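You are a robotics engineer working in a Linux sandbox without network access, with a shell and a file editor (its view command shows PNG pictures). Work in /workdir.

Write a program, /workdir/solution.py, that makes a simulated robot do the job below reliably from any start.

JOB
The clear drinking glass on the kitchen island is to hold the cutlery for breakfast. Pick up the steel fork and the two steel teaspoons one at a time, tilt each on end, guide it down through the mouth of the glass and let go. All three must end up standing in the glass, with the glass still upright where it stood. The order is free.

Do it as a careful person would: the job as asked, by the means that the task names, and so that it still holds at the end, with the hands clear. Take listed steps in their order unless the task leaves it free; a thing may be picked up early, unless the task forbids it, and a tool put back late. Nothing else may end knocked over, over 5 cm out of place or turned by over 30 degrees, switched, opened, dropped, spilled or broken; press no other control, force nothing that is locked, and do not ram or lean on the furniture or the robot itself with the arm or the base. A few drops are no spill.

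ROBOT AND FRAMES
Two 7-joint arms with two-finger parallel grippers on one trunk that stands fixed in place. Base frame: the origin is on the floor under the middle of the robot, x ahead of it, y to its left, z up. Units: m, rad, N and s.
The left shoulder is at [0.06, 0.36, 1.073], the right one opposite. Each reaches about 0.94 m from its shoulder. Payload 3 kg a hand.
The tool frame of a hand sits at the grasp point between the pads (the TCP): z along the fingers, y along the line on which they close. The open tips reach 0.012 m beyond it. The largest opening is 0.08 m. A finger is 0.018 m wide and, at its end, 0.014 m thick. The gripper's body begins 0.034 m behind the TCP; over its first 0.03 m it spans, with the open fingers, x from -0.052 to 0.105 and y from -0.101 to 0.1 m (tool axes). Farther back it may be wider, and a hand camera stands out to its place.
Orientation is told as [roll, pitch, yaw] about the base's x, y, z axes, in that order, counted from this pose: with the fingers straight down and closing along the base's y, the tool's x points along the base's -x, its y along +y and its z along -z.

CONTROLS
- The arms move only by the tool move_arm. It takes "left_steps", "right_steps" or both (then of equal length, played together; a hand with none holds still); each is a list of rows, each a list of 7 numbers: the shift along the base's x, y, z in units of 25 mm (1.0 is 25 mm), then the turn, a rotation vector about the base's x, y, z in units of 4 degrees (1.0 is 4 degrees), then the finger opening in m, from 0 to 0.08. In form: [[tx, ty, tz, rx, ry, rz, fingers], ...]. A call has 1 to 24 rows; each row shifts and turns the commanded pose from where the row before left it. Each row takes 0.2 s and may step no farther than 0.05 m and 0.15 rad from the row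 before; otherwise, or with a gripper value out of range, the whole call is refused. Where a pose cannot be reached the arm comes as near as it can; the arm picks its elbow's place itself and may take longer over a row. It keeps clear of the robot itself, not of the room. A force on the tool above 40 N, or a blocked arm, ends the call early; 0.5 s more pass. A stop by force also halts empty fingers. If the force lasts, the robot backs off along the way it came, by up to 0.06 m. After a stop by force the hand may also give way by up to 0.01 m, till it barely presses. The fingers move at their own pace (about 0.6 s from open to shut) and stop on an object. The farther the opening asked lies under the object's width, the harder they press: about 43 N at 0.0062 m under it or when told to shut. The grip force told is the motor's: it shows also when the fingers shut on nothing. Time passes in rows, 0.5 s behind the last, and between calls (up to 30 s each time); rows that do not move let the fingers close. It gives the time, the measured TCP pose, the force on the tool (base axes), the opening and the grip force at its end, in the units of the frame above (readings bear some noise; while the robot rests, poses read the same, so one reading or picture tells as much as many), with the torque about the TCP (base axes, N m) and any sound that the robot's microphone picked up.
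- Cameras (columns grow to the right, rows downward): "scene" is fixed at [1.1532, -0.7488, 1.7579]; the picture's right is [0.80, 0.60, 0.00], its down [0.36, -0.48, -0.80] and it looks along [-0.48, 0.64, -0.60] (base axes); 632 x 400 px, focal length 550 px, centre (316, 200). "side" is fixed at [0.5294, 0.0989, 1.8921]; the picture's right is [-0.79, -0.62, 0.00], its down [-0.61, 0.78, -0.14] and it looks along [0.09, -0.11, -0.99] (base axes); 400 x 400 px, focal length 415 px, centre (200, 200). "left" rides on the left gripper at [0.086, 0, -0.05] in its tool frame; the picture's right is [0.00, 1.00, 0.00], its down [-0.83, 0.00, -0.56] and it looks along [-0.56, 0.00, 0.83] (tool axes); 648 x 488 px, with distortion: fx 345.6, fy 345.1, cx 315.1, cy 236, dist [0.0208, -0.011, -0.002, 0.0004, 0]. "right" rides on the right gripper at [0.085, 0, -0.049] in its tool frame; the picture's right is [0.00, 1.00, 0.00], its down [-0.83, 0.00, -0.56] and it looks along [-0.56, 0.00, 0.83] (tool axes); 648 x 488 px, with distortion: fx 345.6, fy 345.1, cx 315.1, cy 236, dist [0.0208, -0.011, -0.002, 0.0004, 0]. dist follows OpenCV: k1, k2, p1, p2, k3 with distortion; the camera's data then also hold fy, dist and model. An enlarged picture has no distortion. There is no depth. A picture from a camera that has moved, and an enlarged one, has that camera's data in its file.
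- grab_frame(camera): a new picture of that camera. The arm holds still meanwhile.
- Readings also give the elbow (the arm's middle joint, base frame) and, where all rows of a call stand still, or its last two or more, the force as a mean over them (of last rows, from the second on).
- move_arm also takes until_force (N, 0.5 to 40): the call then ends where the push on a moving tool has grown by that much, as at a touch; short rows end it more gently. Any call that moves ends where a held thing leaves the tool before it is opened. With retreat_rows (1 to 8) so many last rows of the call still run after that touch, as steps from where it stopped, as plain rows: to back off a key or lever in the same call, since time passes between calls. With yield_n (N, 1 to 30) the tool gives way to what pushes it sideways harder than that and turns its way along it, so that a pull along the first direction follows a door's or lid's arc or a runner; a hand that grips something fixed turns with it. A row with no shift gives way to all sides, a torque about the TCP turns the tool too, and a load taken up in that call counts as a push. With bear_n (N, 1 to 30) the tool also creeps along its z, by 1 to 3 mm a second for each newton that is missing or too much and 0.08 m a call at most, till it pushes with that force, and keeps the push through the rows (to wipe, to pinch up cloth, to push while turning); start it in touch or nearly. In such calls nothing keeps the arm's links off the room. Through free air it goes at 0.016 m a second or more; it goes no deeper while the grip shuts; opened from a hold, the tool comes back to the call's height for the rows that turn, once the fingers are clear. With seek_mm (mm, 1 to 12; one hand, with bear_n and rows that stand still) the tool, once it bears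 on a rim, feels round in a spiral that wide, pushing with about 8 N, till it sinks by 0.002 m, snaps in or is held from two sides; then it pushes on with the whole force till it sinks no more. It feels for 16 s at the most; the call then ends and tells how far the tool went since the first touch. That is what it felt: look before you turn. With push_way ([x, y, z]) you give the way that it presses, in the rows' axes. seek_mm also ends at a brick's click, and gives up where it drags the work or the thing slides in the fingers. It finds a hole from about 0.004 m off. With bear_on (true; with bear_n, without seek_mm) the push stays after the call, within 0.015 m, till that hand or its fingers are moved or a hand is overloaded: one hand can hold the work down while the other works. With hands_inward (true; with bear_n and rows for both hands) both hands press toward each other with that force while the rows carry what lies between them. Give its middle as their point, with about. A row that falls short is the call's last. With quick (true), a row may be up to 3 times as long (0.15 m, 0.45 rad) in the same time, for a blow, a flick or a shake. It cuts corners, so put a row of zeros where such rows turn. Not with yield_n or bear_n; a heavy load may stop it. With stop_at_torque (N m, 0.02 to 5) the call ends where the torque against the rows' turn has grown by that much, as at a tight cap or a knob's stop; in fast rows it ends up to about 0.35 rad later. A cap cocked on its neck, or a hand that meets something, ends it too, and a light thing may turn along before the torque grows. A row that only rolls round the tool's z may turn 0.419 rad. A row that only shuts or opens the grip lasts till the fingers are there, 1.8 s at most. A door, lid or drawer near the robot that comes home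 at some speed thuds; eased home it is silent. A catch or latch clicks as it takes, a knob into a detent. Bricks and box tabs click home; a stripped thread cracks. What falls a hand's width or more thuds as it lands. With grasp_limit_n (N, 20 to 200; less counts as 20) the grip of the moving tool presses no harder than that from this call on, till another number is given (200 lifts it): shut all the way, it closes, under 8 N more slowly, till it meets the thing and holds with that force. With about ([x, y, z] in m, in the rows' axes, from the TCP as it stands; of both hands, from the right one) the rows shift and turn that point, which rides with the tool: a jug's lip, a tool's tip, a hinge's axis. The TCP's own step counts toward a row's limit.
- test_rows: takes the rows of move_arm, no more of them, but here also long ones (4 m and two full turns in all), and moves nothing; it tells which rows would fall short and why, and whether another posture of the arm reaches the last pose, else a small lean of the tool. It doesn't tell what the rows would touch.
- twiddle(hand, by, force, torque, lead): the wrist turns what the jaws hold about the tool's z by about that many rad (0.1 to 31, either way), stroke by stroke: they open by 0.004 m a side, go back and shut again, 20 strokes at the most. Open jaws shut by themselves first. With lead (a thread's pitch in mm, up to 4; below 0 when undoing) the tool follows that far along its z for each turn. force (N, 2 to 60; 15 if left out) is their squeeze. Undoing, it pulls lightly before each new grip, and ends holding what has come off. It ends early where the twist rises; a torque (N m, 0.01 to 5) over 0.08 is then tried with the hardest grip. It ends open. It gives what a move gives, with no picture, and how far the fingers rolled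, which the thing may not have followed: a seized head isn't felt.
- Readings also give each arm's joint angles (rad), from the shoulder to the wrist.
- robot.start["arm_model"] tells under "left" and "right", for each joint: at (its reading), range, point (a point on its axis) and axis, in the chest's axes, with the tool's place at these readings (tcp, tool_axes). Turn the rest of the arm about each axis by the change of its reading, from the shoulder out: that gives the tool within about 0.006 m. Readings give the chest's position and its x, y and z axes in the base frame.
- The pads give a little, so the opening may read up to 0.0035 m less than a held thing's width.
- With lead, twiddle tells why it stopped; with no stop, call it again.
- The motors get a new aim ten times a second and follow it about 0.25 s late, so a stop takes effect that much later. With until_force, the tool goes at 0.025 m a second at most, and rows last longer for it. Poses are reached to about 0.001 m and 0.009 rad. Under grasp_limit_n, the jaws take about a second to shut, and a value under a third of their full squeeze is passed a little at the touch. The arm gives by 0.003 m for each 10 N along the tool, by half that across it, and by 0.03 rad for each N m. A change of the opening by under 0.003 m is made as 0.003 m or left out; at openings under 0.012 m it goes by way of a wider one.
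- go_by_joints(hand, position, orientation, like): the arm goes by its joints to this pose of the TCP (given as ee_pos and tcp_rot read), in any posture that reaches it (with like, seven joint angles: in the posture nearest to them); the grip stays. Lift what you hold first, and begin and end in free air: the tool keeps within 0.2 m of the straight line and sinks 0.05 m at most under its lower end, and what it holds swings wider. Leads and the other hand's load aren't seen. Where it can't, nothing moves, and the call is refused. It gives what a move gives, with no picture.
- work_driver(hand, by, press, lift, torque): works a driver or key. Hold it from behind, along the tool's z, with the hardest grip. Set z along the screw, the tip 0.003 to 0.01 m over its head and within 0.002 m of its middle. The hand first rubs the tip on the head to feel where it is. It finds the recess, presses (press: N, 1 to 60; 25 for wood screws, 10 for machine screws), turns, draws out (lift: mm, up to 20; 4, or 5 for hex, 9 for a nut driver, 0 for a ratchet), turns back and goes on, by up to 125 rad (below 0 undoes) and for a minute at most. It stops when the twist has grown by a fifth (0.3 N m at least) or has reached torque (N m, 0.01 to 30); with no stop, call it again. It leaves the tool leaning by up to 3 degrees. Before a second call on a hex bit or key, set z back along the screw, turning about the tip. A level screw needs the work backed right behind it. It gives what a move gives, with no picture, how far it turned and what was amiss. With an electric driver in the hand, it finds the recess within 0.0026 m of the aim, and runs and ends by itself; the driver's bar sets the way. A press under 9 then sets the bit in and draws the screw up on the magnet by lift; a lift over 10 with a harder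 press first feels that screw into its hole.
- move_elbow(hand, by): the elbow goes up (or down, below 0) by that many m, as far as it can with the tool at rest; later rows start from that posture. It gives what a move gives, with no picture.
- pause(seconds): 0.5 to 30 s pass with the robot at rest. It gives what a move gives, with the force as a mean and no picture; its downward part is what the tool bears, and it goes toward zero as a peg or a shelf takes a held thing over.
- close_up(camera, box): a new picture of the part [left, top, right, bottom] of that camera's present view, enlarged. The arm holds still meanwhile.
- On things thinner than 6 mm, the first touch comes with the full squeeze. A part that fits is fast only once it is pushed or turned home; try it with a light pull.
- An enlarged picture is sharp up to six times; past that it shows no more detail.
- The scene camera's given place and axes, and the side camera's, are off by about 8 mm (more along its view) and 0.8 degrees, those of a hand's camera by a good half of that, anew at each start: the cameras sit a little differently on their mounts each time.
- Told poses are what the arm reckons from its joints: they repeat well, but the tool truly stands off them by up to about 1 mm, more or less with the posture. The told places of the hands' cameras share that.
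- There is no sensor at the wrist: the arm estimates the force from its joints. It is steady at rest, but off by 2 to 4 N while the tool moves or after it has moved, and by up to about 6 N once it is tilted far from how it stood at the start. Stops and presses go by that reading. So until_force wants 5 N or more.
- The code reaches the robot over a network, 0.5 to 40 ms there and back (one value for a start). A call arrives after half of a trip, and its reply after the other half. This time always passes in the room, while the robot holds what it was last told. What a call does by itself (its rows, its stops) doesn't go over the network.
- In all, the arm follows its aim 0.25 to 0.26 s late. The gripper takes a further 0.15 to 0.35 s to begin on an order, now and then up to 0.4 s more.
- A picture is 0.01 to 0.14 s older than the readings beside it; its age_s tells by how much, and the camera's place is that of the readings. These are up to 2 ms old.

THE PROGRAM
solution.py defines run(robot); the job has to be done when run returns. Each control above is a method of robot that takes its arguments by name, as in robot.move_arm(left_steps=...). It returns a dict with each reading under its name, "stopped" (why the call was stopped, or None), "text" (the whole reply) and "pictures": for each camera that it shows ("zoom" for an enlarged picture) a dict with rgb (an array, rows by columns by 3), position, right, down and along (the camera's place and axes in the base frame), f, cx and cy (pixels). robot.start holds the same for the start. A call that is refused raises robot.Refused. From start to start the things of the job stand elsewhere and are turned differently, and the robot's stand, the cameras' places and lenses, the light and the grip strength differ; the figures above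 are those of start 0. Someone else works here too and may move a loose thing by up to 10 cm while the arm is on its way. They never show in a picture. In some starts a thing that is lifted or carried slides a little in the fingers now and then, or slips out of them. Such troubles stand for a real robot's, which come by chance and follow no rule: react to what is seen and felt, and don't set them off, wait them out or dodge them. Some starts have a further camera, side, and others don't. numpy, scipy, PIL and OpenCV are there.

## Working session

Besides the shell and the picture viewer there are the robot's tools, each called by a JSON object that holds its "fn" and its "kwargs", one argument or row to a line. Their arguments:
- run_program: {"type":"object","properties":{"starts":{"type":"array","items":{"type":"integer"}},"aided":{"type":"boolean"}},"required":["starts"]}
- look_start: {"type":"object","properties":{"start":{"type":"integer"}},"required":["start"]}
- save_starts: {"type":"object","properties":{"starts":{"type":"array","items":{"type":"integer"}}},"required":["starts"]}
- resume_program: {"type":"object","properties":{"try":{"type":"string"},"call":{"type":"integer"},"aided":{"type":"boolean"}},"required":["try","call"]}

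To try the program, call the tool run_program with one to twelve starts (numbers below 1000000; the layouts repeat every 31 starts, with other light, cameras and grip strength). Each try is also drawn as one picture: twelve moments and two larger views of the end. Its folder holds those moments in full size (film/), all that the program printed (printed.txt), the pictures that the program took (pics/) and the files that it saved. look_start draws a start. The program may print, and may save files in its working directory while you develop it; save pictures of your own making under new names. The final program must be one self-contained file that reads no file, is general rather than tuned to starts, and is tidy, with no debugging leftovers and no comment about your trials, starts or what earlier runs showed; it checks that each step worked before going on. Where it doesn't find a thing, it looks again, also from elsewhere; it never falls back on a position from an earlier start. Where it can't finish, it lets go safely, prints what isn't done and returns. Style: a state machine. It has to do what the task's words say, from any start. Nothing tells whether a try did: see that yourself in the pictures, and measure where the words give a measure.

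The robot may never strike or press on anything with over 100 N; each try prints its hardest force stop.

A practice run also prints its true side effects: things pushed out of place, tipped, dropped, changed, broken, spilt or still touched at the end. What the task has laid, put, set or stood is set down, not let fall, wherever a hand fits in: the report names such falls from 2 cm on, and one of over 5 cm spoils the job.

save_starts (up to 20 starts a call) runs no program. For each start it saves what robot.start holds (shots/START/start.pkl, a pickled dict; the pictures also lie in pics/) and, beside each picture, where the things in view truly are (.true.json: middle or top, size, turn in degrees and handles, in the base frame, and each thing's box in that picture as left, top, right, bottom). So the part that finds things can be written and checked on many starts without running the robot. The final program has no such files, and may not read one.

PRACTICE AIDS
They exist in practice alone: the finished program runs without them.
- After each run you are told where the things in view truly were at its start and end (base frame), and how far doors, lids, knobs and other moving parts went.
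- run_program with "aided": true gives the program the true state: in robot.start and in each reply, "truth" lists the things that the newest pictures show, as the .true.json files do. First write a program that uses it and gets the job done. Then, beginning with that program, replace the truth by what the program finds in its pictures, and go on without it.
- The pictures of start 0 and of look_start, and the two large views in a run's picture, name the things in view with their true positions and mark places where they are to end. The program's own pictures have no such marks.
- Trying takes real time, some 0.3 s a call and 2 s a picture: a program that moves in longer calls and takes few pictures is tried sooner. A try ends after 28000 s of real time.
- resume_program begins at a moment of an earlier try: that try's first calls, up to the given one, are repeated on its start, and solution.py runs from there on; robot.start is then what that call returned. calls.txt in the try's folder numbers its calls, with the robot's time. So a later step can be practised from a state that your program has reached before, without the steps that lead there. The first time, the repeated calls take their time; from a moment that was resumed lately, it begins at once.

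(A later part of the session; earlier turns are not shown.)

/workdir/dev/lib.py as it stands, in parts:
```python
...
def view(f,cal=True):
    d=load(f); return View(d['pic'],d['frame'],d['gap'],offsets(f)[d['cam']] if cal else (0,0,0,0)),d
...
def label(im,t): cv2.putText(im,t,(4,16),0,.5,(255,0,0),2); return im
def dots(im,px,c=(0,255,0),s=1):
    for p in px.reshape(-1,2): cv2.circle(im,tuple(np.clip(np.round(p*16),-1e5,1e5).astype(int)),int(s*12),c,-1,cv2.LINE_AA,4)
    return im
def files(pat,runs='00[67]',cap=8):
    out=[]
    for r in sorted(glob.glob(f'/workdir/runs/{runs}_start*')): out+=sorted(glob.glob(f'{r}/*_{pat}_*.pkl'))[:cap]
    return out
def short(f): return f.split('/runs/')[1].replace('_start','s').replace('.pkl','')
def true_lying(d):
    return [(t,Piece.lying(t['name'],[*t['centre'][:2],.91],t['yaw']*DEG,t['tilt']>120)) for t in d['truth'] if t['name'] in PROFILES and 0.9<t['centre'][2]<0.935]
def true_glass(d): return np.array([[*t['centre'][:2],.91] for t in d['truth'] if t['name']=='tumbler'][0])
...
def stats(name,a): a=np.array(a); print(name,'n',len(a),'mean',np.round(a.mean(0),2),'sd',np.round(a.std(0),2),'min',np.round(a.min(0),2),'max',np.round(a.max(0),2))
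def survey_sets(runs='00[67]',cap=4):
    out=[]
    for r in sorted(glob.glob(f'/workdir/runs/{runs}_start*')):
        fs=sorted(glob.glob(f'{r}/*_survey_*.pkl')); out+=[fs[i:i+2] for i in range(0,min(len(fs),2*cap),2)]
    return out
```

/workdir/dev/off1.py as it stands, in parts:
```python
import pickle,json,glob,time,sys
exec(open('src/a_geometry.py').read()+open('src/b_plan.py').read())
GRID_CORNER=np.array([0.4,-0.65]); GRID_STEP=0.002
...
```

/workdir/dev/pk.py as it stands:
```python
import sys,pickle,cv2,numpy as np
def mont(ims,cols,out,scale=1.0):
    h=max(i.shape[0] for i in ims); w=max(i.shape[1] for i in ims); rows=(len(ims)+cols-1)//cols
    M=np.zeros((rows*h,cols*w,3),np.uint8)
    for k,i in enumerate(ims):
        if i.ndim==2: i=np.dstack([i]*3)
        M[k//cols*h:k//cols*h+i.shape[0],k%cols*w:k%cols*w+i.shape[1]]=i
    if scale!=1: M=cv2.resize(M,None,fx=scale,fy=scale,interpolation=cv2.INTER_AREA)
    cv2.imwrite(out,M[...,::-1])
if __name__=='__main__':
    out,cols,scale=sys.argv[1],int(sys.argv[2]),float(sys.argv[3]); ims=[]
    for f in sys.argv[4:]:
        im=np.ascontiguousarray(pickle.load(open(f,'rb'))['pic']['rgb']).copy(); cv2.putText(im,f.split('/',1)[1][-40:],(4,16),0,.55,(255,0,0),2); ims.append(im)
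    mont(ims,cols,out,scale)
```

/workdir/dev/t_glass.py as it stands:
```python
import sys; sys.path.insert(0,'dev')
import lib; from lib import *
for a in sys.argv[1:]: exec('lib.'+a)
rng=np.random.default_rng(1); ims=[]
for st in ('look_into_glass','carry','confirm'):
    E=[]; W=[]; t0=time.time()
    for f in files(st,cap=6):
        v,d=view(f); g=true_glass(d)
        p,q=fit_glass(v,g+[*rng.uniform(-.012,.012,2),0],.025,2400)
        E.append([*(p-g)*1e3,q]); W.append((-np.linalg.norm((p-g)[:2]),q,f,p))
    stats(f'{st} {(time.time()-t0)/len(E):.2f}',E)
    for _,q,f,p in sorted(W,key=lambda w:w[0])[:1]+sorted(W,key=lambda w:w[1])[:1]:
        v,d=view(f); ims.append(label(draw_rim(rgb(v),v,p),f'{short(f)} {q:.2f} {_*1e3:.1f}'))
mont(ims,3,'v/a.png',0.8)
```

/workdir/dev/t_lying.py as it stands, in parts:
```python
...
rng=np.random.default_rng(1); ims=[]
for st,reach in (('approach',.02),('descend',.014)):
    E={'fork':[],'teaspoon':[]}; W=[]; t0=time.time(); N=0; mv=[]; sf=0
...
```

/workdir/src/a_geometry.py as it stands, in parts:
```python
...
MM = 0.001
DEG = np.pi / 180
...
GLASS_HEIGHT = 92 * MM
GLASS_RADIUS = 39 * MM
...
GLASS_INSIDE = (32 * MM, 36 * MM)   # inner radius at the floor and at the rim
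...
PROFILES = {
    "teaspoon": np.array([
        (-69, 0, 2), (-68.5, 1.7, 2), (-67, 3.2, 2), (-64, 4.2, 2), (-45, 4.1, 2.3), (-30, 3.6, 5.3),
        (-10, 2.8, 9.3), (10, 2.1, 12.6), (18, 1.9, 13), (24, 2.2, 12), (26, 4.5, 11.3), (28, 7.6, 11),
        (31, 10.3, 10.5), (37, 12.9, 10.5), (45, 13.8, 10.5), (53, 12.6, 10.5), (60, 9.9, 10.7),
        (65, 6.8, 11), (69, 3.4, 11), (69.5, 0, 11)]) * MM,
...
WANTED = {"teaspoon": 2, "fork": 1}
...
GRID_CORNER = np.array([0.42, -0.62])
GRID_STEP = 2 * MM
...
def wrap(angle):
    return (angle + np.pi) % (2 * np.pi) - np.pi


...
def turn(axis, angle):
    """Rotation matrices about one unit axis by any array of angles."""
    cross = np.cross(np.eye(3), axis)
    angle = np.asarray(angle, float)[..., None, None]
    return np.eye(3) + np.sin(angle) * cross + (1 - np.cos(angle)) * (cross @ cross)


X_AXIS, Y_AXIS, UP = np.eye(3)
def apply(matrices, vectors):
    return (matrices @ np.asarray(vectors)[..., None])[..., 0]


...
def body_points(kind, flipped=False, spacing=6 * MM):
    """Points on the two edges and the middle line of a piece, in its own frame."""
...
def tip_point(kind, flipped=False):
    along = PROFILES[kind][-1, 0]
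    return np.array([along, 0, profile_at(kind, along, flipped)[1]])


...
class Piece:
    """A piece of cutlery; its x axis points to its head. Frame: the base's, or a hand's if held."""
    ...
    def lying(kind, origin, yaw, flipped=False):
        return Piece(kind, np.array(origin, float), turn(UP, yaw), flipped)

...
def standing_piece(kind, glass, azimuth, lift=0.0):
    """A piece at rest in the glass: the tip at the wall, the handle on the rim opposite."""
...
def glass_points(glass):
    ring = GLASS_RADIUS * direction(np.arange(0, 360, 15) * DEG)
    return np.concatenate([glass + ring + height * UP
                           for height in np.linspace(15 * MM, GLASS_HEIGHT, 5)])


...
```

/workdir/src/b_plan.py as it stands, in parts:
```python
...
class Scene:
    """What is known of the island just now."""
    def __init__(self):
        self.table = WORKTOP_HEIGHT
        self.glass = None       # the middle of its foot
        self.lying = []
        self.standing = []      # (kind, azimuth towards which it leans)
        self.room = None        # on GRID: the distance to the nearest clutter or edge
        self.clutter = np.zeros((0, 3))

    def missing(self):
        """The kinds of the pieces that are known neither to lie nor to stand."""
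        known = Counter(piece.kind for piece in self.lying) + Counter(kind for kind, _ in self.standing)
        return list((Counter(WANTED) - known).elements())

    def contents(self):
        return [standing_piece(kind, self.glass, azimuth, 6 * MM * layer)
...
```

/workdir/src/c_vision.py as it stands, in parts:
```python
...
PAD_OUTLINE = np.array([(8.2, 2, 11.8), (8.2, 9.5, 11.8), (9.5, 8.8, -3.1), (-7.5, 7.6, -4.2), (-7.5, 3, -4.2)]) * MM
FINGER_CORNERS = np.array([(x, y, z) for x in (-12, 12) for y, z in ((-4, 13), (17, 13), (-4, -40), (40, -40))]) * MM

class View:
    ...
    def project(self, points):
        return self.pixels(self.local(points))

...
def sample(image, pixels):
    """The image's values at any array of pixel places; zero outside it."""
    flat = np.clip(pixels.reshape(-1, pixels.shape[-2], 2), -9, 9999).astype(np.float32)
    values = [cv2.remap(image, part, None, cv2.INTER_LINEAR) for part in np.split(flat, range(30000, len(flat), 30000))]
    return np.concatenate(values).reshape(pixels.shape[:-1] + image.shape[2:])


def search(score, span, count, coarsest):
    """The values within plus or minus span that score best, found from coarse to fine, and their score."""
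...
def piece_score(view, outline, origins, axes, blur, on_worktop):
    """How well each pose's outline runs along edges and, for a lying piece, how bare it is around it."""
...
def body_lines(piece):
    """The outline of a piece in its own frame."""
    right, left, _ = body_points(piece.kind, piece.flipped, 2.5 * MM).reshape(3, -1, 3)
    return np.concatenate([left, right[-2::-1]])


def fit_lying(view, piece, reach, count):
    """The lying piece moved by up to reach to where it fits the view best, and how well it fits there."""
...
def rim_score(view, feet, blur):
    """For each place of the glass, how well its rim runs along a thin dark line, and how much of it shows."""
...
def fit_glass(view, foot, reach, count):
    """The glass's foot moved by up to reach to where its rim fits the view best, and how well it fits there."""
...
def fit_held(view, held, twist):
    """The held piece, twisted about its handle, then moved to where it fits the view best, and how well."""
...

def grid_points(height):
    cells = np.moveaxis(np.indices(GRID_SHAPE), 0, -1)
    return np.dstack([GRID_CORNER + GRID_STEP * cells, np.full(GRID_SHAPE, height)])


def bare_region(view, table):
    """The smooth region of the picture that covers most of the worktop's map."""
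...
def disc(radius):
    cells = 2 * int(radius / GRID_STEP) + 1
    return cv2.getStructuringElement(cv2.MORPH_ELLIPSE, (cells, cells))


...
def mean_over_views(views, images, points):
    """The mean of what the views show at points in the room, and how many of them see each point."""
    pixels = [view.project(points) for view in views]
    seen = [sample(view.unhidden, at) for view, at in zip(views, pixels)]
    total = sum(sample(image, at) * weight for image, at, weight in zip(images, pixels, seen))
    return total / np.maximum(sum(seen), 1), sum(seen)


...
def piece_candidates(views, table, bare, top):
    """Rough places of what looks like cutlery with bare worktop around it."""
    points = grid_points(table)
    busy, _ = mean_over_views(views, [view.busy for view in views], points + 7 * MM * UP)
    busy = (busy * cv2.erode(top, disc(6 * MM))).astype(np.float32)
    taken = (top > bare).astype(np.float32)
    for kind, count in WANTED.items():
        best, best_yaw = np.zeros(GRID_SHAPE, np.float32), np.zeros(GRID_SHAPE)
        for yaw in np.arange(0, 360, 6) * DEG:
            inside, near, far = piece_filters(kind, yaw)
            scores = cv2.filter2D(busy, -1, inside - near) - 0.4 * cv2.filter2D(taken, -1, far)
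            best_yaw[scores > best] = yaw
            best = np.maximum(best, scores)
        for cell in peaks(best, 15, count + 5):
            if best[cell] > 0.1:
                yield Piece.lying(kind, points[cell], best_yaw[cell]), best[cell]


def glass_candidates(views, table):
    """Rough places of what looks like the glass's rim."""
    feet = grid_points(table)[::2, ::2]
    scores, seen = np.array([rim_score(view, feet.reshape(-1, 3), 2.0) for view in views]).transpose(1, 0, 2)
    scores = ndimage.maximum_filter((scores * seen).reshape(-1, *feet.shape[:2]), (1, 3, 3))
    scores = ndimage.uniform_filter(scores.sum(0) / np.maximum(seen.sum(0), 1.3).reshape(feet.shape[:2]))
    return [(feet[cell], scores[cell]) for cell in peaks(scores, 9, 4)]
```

View /workdir/v/a.png

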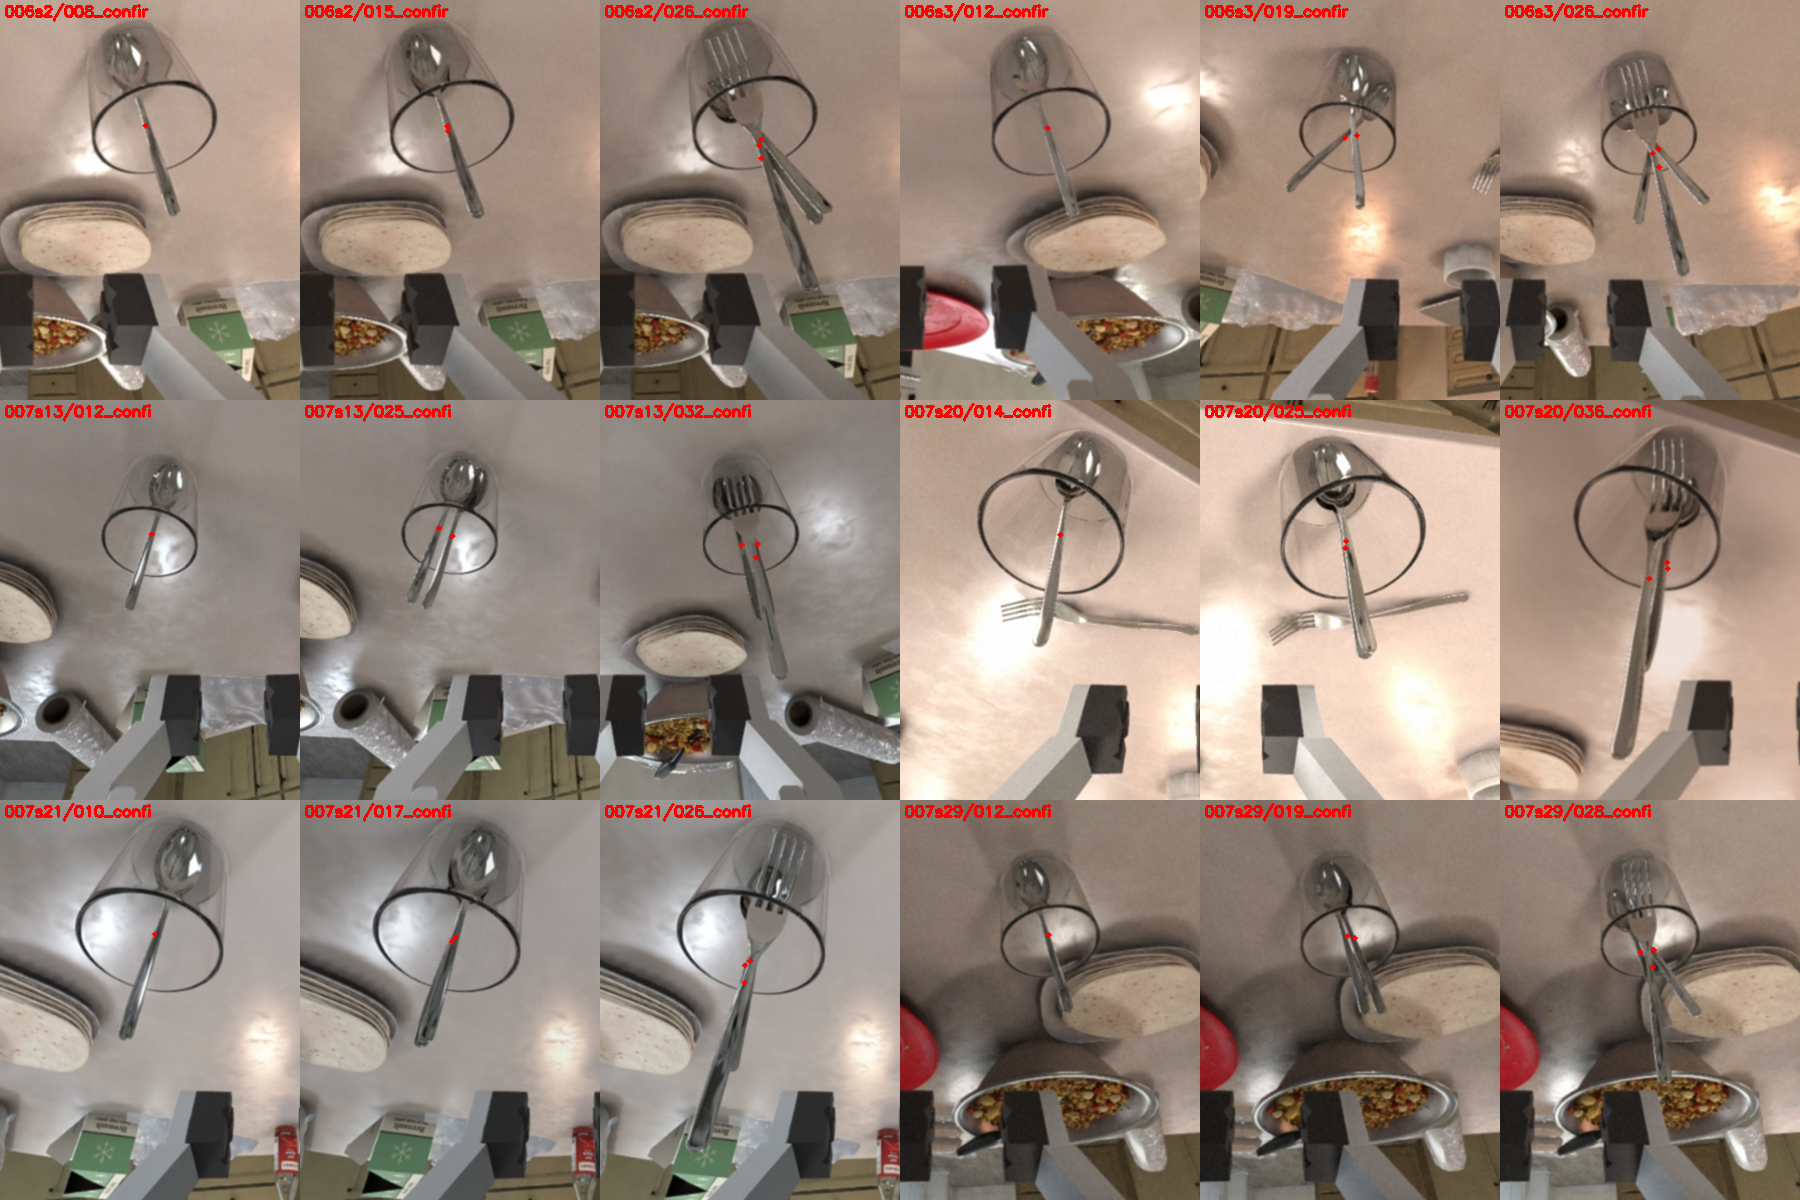

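```bash
cd /workdir; python - <<'E'
s=open('src/c_vision.py').read()
i=s.index('def grid_points')
s=s[:i]+'''def fit_standing(view, kind, glass, taken):
    """The azimuth, apart from those taken, at which a handle best fits across the rim, and how well."""
    right, left, _ = body_points(kind, False, 2.5 * MM).reshape(3, -1, 3)
    handle = left[:, 0] < 15 * MM
    outline = np.concatenate([right[handle][:0:-1], left[handle]])
    model = standing_piece(kind, glass, 0.0)
    rest = glass + GLASS_HEIGHT * UP + GLASS_INSIDE[1] * X_AXIS

    def score(values, blur):
        azimuth, swing, tilt, roll, slide = values.T
        axes = turn(UP, azimuth + swing) @ model.axes @ turn(Y_AXIS, tilt + 5 * DEG) @ turn(X_AXIS, roll)
        origins = (glass + apply(turn(UP, azimuth), rest - glass)
                   + apply(axes, (model.origin - rest) @ model.axes - (slide[:, None] + 8 * MM) * X_AXIS))
        near = np.abs(wrap(azimuth[:, None] - np.array(taken))) < 13 * DEG
        return piece_score(view, outline, origins, axes, blur, False) - near.any(1)

    values, quality = search(score, np.array([np.pi, 30 * DEG, 12 * DEG, 50 * DEG, 12 * MM]), 8000, 3)
    return values[0], quality


'''+s[i:]
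open('src/c_vision.py','w').write(s)
E
cat > dev/t_stand.py <<'E'
import lib; from lib import *
t0=time.time()
for f in files('confirm',cap=6)[:24]+files('look_into_glass',cap=1)[:8]:
    v,d=view(f); g=fit_glass(v,true_glass(d),.02,1600)[0]
    tr=[(t['name'][0],round(wrap((t['yaw']+180)*DEG)/DEG)) for t in d['truth'] if t['name'] in PROFILES and t['centre'][2]>.95]
    a,q=fit_standing(v,'teaspoon',g,[]); b,r=fit_standing(v,'teaspoon',g,[a]); c,s=fit_standing(v,'fork',g,[])
    print(short(f)[:10],tr,f'sp {a/DEG:.0f} {q:.2f} | {b/DEG:.0f} {r:.2f} fk {c/DEG:.0f} {s:.2f}')
print(time.time()-t0)
E
cd dev; python t_stand.py
```

```text
006s2/008_ [('t', 16)] sp 13 0.87 | -164 0.51 fk -155 0.48
006s2/015_ [('t', 19), ('t', 18)] sp 17 0.94 | -176 0.44 fk -162 0.49
006s2/026_ [('f', 19), ('t', 67), ('t', 74)] sp 16 0.70 | 35 0.66 fk 20 0.84
006s3/012_ [('t', -24)] sp -27 0.67 | -172 0.44 fk 144 0.47
006s3/019_ [('t', -21), ('t', 57)] sp -4 0.87 | 57 0.70 fk -151 0.55
006s3/026_ [('f', 24), ('t', -28), ('t', 87)] sp 26 0.70 | 46 0.69 fk 25 0.92
007s13/012 [('t', -17)] sp -15 0.92 | 166 0.55 fk 164 0.52
007s13/025 [('t', -28), ('t', -24)] sp -37 0.92 | -12 0.89 fk 179 0.68
007s13/032 [('f', -24), ('t', -32), ('t', -16)] sp -37 0.84 | -7 0.66 fk -17 0.64
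007s20/014 [('t', 19)] sp 22 0.81 | -158 0.60 fk -169 0.52
007s20/025 [('t', 21), ('t', 16)] sp 21 0.71 | -169 0.63 fk -156 0.51
007s20/036 [('f', 13), ('t', 5), ('t', 4)] sp 24 0.82 | 5 0.73 fk 5 0.82
007s21/010 [('t', 17)] sp 15 0.92 | -157 0.54 fk -169 0.48
007s21/017 [('t', 18), ('t', 18)] sp 18 0.78 | -170 0.50 fk -168 0.48
007s21/026 [('f', 17), ('t', 31), ('t', 30)] sp 20 0.67 | -138 0.63 fk 21 0.75
007s29/012 [('t', 9)] sp 9 0.79 | -179 0.52 fk -180 0.52
007s29/019 [('t', 17), ('t', 6)] sp 5 0.73 | 21 0.70 fk -180 0.56
007s29/028 [('f', -5), ('t', 54), ('t', 29)] sp -15 0.61 | -151 0.64 fk -9 0.58
007s31/010 [('t', 27)] sp 27 0.82 | -171 0.56 fk 35 0.57
007s31/017 [('t', 23), ('t', 24)] sp 25 0.77 | -147 0.53 fk -149 0.46
007s31/024 [('f', 25), ('t', 5), ('t', 11)] sp 36 0.71 | 22 0.67 fk 18 0.78
007s4/008_ [('t', 15)] sp 14 0.74 | 165 0.54 fk 172 0.46
007s4/015_ [('t', 14), ('t', 11)] sp 18 0.69 | 5 0.61 fk 17 0.41
007s4/024_ [('f', 6), ('t', 64), ('t', 37)] sp 8 0.67 | 30 0.71 fk 8 0.71
006s2/003_ [] sp 180 0.44 | -149 0.44 fk -160 0.52
006s3/003_ [] sp 142 0.47 | -171 0.47 fk 179 0.51
007s13/003 [] sp 154 0.47 | -166 0.46 fk -176 0.51
007s20/003 [] sp -110 0.43 | -173 0.37 fk -147 0.51
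007s21/003 [] sp -172 0.48 | -157 0.48 fk -162 0.59
007s29/003 [] sp -153 0.51 | -167 0.48 fk -173 0.55
007s31/003 [] sp 175 0.52 | 114 0.40 fk 158 0.47
007s4/003_ [] sp -172 0.45 | -149 0.44 fk -174 0.52
19.12363028526306
```

```bash
cd /workdir; python - <<'E'
s=open('src/c_vision.py').read()
i=s.index('def fit_standing'); j=s.index('def grid_points')
s=s[:i]+'''def fit_standing(view, kind, glass, taken):
    """The azimuth, apart from those taken, towards which a piece in the glass best fits, and how well."""
    model = standing_piece(kind, glass, 0.0)
    whole = body_lines(model)
    handle = np.roll(whole, len(whole) // 2, axis=0)
    handle = handle[handle[:, 0] < 15 * MM]
    rim = GLASS_HEIGHT * UP + GLASS_INSIDE[1] * X_AXIS
    contact = (glass + rim - model.origin) @ model.axes

    def score(values, blur):
        azimuth, swing, tilt, roll, slide = values.T
        axes = turn(UP, azimuth + swing) @ model.axes @ turn(Y_AXIS, tilt + 5 * DEG) @ turn(X_AXIS, roll)
        origins = turn(UP, azimuth) @ rim - apply(axes, contact + (slide[:, None] + 8 * MM) * X_AXIS)
        tips = origins + axes @ tip_point(kind)
        astray = np.maximum(0, np.linalg.norm(tips[:, :2], axis=1) - GLASS_INSIDE[0]) + np.maximum(0, tips[:, 2] - 35 * MM)
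        near = np.abs(wrap(azimuth[:, None] - np.array(taken))) < 13 * DEG
        fits = [piece_score(view, outline, glass + origins, axes, blur, False) for outline in (whole, handle)]
        return np.mean(fits, 0) - astray / (30 * MM) - near.any(1)

    values, quality = search(score, np.array([np.pi, 30 * DEG, 12 * DEG, 50 * DEG, 12 * MM]), 6000, 3)
    return values[0], quality


'''+s[j:]
open('src/c_vision.py','w').write(s)
E
cd dev; python t_stand.py
```

```text
006s2/008_ [('t', 16)] sp 13 0.76 | 165 0.39 fk 14 0.39
006s2/015_ [('t', 19), ('t', 18)] sp 18 0.82 | 168 0.39 fk -158 0.41
006s2/026_ [('f', 19), ('t', 67), ('t', 74)] sp 17 0.56 | 33 0.54 fk 20 0.76
006s3/012_ [('t', -24)] sp -23 0.57 | -172 0.43 fk 152 0.39
006s3/019_ [('t', -21), ('t', 57)] sp -3 0.76 | 57 0.60 fk -151 0.45
006s3/026_ [('f', 24), ('t', -28), ('t', 87)] sp 26 0.59 | 46 0.58 fk 25 0.80
007s13/012 [('t', -17)] sp -16 0.81 | 130 0.42 fk 164 0.47
007s13/025 [('t', -28), ('t', -24)] sp -36 0.83 | -11 0.80 fk 179 0.54
007s13/032 [('f', -24), ('t', -32), ('t', -16)] sp -37 0.76 | -7 0.57 fk -17 0.55
007s20/014 [('t', 19)] sp 22 0.71 | -157 0.48 fk -180 0.39
007s20/025 [('t', 21), ('t', 16)] sp 21 0.61 | -135 0.48 fk -149 0.40
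007s20/036 [('f', 13), ('t', 5), ('t', 4)] sp 24 0.71 | 6 0.61 fk 6 0.71
007s21/010 [('t', 17)] sp 15 0.81 | 162 0.40 fk 17 0.33
007s21/017 [('t', 18), ('t', 18)] sp 16 0.68 | 30 0.39 fk 21 0.30
007s21/026 [('f', 17), ('t', 31), ('t', 30)] sp 18 0.56 | 31 0.39 fk 20 0.67
007s29/012 [('t', 9)] sp 9 0.72 | -4 0.46 fk 168 0.36
007s29/019 [('t', 17), ('t', 6)] sp 5 0.64 | 21 0.63 fk -169 0.43
007s29/028 [('f', -5), ('t', 54), ('t', 29)] sp -15 0.53 | 19 0.47 fk -8 0.49
007s31/010 [('t', 27)] sp 29 0.70 | 145 0.40 fk 35 0.44
007s31/017 [('t', 23), ('t', 24)] sp 26 0.68 | -123 0.38 fk 26 0.35
007s31/024 [('f', 25), ('t', 5), ('t', 11)] sp 35 0.62 | 15 0.54 fk 20 0.65
007s4/008_ [('t', 15)] sp 14 0.65 | 170 0.42 fk -180 0.39
007s4/015_ [('t', 14), ('t', 11)] sp 18 0.63 | 5 0.41 fk -159 0.42
007s4/024_ [('f', 6), ('t', 64), ('t', 37)] sp 30 0.62 | 3 0.57 fk 8 0.65
006s2/003_ [] sp 176 0.36 | -136 0.34 fk -164 0.37
006s3/003_ [] sp 135 0.39 | -171 0.39 fk 161 0.41
007s13/003 [] sp 141 0.39 | -162 0.39 fk -180 0.38
007s20/003 [] sp -111 0.34 | -175 0.31 fk -134 0.34
007s21/003 [] sp -151 0.39 | 177 0.37 fk -160 0.41
007s29/003 [] sp -150 0.42 | 161 0.38 fk 179 0.37
007s31/003 [] sp 175 0.41 | 117 0.33 fk 159 0.40
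007s4/003_ [] sp -133 0.36 | -166 0.38 fk -167 0.37
30.636685132980347
```

```bash
cd /workdir; sed -i "s/for st in ('look_into_glass','carry','confirm')/for st in ('tilt_on_end',)/; s/\[:1\]+sorted(W,key=lambda w:w\[1\])\[:1\]/[:3]+sorted(W,key=lambda w:w[1])[:3]/" dev/t_glass.py; python dev/t_glass.py; cat > dev/t_flip.py <<'E'
import lib; from lib import *
for st in ('approach','descend'):
  E={'fork':[],'teaspoon':[]}
  for f in files(st,cap=4):
    v,d=view(f); k,o,a,fl=d['piece']
    c=[(t,p) for t,p in true_lying(d) if p.kind==k and np.linalg.norm(p.origin-o)<.005]
    if not c: continue
    tp=c[0][1]; q=[fit_lying(v,replace(tp,flipped=fl),.012,1600)[1] for fl in (False,True)]
    other=fit_lying(v,replace(tp,kind='fork' if k=='teaspoon' else 'teaspoon'),.03,3000)[1]
    E[k].append([q[0],q[0]-q[1],other])
  for k in E: stats(st+k,E[k])
E
cd dev; python t_flip.py
```

```text
tilt_on_end 0.25 n 31 mean [ 2.21 -2.42 -0.46  0.43] sd [7.7  7.73 0.98 0.27] min [-18.11 -25.49  -2.26  -0.  ] max [22.89 17.64  3.03  0.75]
approachfork n 9 mean [0.87 0.04 0.66] sd [0.04 0.03 0.04] min [ 0.78 -0.01  0.61] max [0.93 0.09 0.78]
approachteaspoon n 46 mean [0.81 0.01 0.45] sd [0.06 0.02 0.04] min [ 0.65 -0.02  0.34] max [0.93 0.06 0.54]
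descendfork n 8 mean [0.86 0.11 0.62] sd [0.03 0.08 0.07] min [ 0.79 -0.02  0.52] max [0.9  0.23 0.72]
descendteaspoon n 41 mean [0.8  0.04 0.49] sd [0.05 0.04 0.06] min [ 0.7  -0.04  0.35] max [0.99 0.18 0.65]
```

View /workdir/v/a.png

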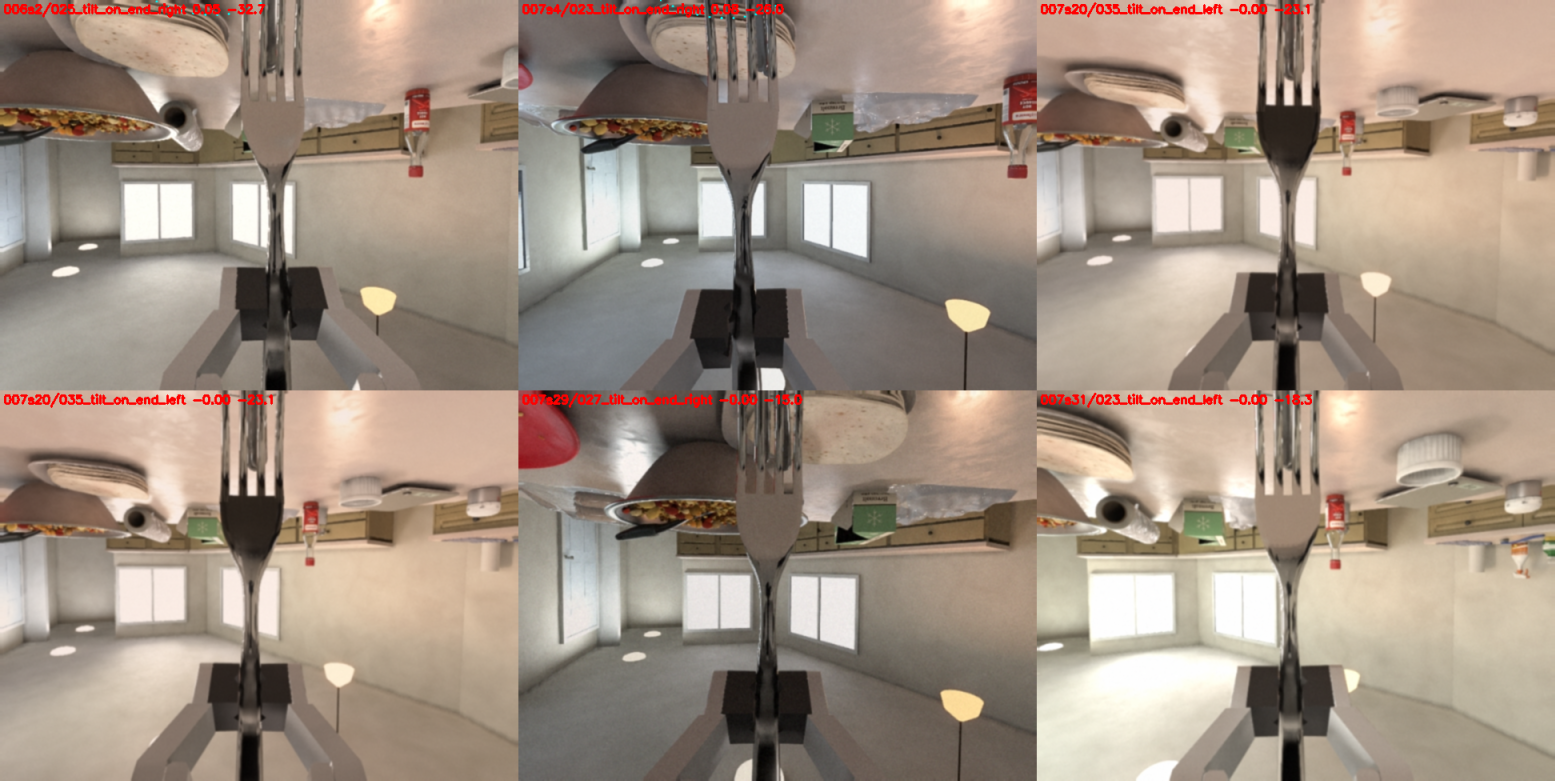

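```bash
cd /workdir; python - <<'E'
s=open('src/c_vision.py').read()
s=s.replace('''            if best[cell] > 0.1:
                yield Piece.lying(kind, points[cell], best_yaw[cell]), best[cell]
''','''            if best[cell] > 0.18:
                yield Piece.lying(kind, points[cell], best_yaw[cell]), best[cell]
''')
i=s.index('def glass_candidates')
s=s[:i]+'''def survey_pieces(views, scene, bare, top):
    """The pieces that lie on the worktop: the candidates that fit the nearest views best."""
    rated = []
    for guess, likeness in piece_candidates(views, scene.table, bare, top):
        if np.linalg.norm(guess.origin[:2]) > FARTHEST or scene.is_mirage(guess):
            continue
        clear = [view for view in views if sample(view.unhidden, view.project(guess.points())).mean() > 0.7]
        clear.sort(key=lambda view: np.linalg.norm(view.position - guess.origin))
        fits = [fit_lying(view, guess, 12 * MM, 1200) for view in clear[:2]]
        quality = np.mean([quality for _, quality in fits] or [0])
        if quality > 0.45 and quality + likeness > 0.8:
            rated.append((quality + likeness + 0.1 * (guess.kind == "fork"), fits[0][0]))
    pieces = []
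    for _, piece in sorted(rated, key=lambda entry: -entry[0]):
        room = sum(other.kind == piece.kind for other in pieces) < WANTED[piece.kind]
        in_glass = scene.glass is not None and np.linalg.norm(piece.origin - scene.glass) < GLASS_INSIDE[0]
        if room and not in_glass and all(shared_part(piece, other) < 0.5 for other in pieces):
            pieces.append(piece)
    return pieces


def shared_part(first, second):
    """How much of the shorter of two pieces lies on the other."""
    near = np.linalg.norm(first.points()[:, None, :2] - second.points()[:, :2], axis=-1) < 7 * MM
    return max(near.any(0).mean(), near.any(1).mean())


def survey_glass(views, table, top):
    """The foot of the glass, or None."""
    feet = grid_points(table)[::2, ::2]
    scores, seen = np.array([rim_score(view, feet.reshape(-1, 3), 2.0) for view in views]).transpose(1, 0, 2)
    scores = ndimage.maximum_filter((scores * seen).reshape(-1, *feet.shape[:2]), (1, 3, 3))
    scores = ndimage.uniform_filter(scores.sum(0) / np.maximum(seen.sum(0), 1.3).reshape(feet.shape[:2]))
    cell = np.unravel_index(np.argmax(scores * top[::2, ::2]), scores.shape)
    if scores[cell] < 0.36:
        return None
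    foot, _ = max((fit_glass(view, feet[cell], 12 * MM, 800) for view in views), key=lambda fit: fit[1])
    return foot


def survey_clutter(views, regions, table, blocked):
    """Points over the blocked cells of the map at which no view sees through to the bare worktop."""
    columns = grid_points(table)[::8, ::8][blocked[::8, ::8]]
    points = columns + np.arange(15, 80, 20)[:, None, None] * MM * UP
    through, seen = mean_over_views(views, regions, points)
    return points[np.logical_and.accumulate((through * seen < 0.5) & (seen > 0.5))]


def survey_worktop(views, scene):
    """Maps the worktop and what lies on it into the scene; gives the foot of the glass, or None."""
    regions = [bare_region(view, scene.table) for view in views]
    share, seen = mean_over_views(views, regions, grid_points(scene.table))
    bare = (share * seen > 0.5).astype(np.uint8)
    if not bare.any():
        return None
    top = cv2.fillConvexPoly(np.zeros_like(bare), cv2.convexHull(cv2.findNonZero(bare)), 1)
    glass = survey_glass(views, scene.table, top)
    scene.lying = survey_pieces(views, scene, bare, top)

    known = np.zeros_like(bare)
    things = [(point, 20 * MM) for piece in scene.lying for point in piece.points()]
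    for point, radius in things + [(glass, GLASS_RADIUS + 20 * MM)] * (glass is not None):
        row, column = ((point[:2] - GRID_CORNER) / GRID_STEP).astype(int)
        cv2.circle(known, (column, row), int(radius / GRID_STEP), 1, -1)
    free = cv2.morphologyEx(bare | known & top, cv2.MORPH_CLOSE, disc(12 * MM))
    scene.room = ndimage.distance_transform_edt(np.pad(free, 1))[1:-1, 1:-1] * GRID_STEP
    scene.clutter = survey_clutter(views, regions, scene.table, (cv2.erode(top, disc(10 * MM)) > free) & (seen > 0.5))
    return glass


def find_piece(view, piece):
    """The lying piece where it truly is, near where it was thought to be, or None."""
    seen, quality = fit_lying(view, piece, 20 * MM, 3000)
    over, rival = fit_lying(view, Piece.lying(seen.kind, seen.origin, seen.yaw, not seen.flipped), 8 * MM, 1000)
    if max(quality, rival) < 0.5:
        return None
    return over if rival > quality + 0.05 else seen


def find_glass(view, foot):
    """The foot of the glass, sought first close to where it was thought to be; or None."""
    for reach, count in ((25 * MM, 2400), (120 * MM, 16000)):
        seen, quality = fit_glass(view, foot, reach, count)
        if quality > 0.55:
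            return fit_glass(view, seen * [1, 1, 0] + foot * UP, 8 * MM, 800)[0]
    return None


def find_held(view, held):
    """The piece as it truly sits in the fingers, or None. One gripped by its faces has twisted."""
    was_flat = abs(held.axes[1, 2]) > 0.7
    twists = (0, -90, 90) if view.gap < 4 * MM and not was_flat else (0,)
    seen, quality = max((fit_held(view, held, twist * DEG) for twist in twists), key=lambda fit: fit[1])
    return seen if quality > 0.35 else None


def find_standing(view, kind, glass, most):
    """The azimuths of up to so many pieces of a kind that show apart from each other in the glass."""
    azimuths = []
    while len(azimuths) < most:
        azimuth, quality = fit_standing(view, kind, glass, azimuths)
        if quality < (0.56 if azimuths else 0.48):
            break
        azimuths.append(azimuth)
    return azimuths
'''
s=s.replace("FINGER_CORNERS = ","FARTHEST = 1.05     # from the base: nothing beyond is looked for\nFINGER_CORNERS = ")
open('src/c_vision.py','w').write(s)
s=open('src/b_plan.py').read()
s=s.replace('''        self.clutter = np.zeros((0, 3))

''','''        self.clutter = np.zeros((0, 3))
        self.mirages = []       # pieces seen from afar that a close look did not bear out

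    def is_mirage(self, piece):
        return sum(other.kind == piece.kind and np.linalg.norm(other.points() - piece.points(), axis=1).max() < 0.02
                   for other in self.mirages) >= 2

''',1)
open('src/b_plan.py','w').write(s)
E
cat > dev/t_surv.py <<'E'
from lib import *
t0=time.time(); n=0; E=[]; ims=[]
for fs in survey_sets(*sys.argv[1:2],cap=int((sys.argv+[0,3])[2] if len(sys.argv)>2 else 3)):
    vd=[view(f) for f in fs]; vs=[v for v,d in vd]; d=vd[0][1]; n+=1
    sc=Scene(); g=survey_worktop(vs,sc); tl=[p for t,p in true_lying(d)]
    eg=np.inf if g is None else np.linalg.norm((g-true_glass(d))[:2])
    e=[min([np.linalg.norm((p.points()-q.points())[:,:2],axis=1).max() for q in sc.lying if q.kind==p.kind],default=1) for p in tl]
    if eg>.012 or max(e,default=0)>.014 or len(tl)!=len(sc.lying): print(short(fs[0]),eg,e,[(p.kind,p.origin.round(2)) for p in sc.lying])
    else: E.append([eg*1e3,max(e,default=0)*1e3,len(sc.clutter)])
    if '001_' in fs[0]:
        im=np.dstack([np.clip(sc.room*2500,0,200)+(sc.room>0)*40]*3).astype(np.uint8)
        for p in sc.clutter: cv2.circle(im,tuple(((p[:2]-GRID_CORNER)/GRID_STEP).astype(int)[::-1]),2,(255,int(255-(p[2]-.92)*3500),0),-1)
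        for q in sc.lying: dots(im,((q.points()[:,:2]-GRID_CORNER)/GRID_STEP)[:,::-1])
        if g is not None: dots(im,((glass_points(g)[:,:2]-GRID_CORNER)/GRID_STEP)[:,::-1],(0,0,255))
        ims.append(label(im[::-1,::-1].copy(),short(fs[0])))
print((time.time()-t0)/n); stats('ok',E); mont(ims,4,'/workdir/v/a.png',.6)
E
cd dev; python t_surv.py
```

```text
007s29/013_survey_left inf [np.float64(0.005501476402927178), np.float64(0.004690379357191906)] [('teaspoon', array([ 0.68, -0.25,  0.91])), ('fork', array([0.75, 0.1 , 0.91]))]
7.270966949917021
ok n 41 mean [   4.33    5.51 1052.71] sd [  2.62   2.11 279.92] min [2.60e-01 1.09e+00 5.95e+02] max [   9.76   11.36 1630.  ]
```

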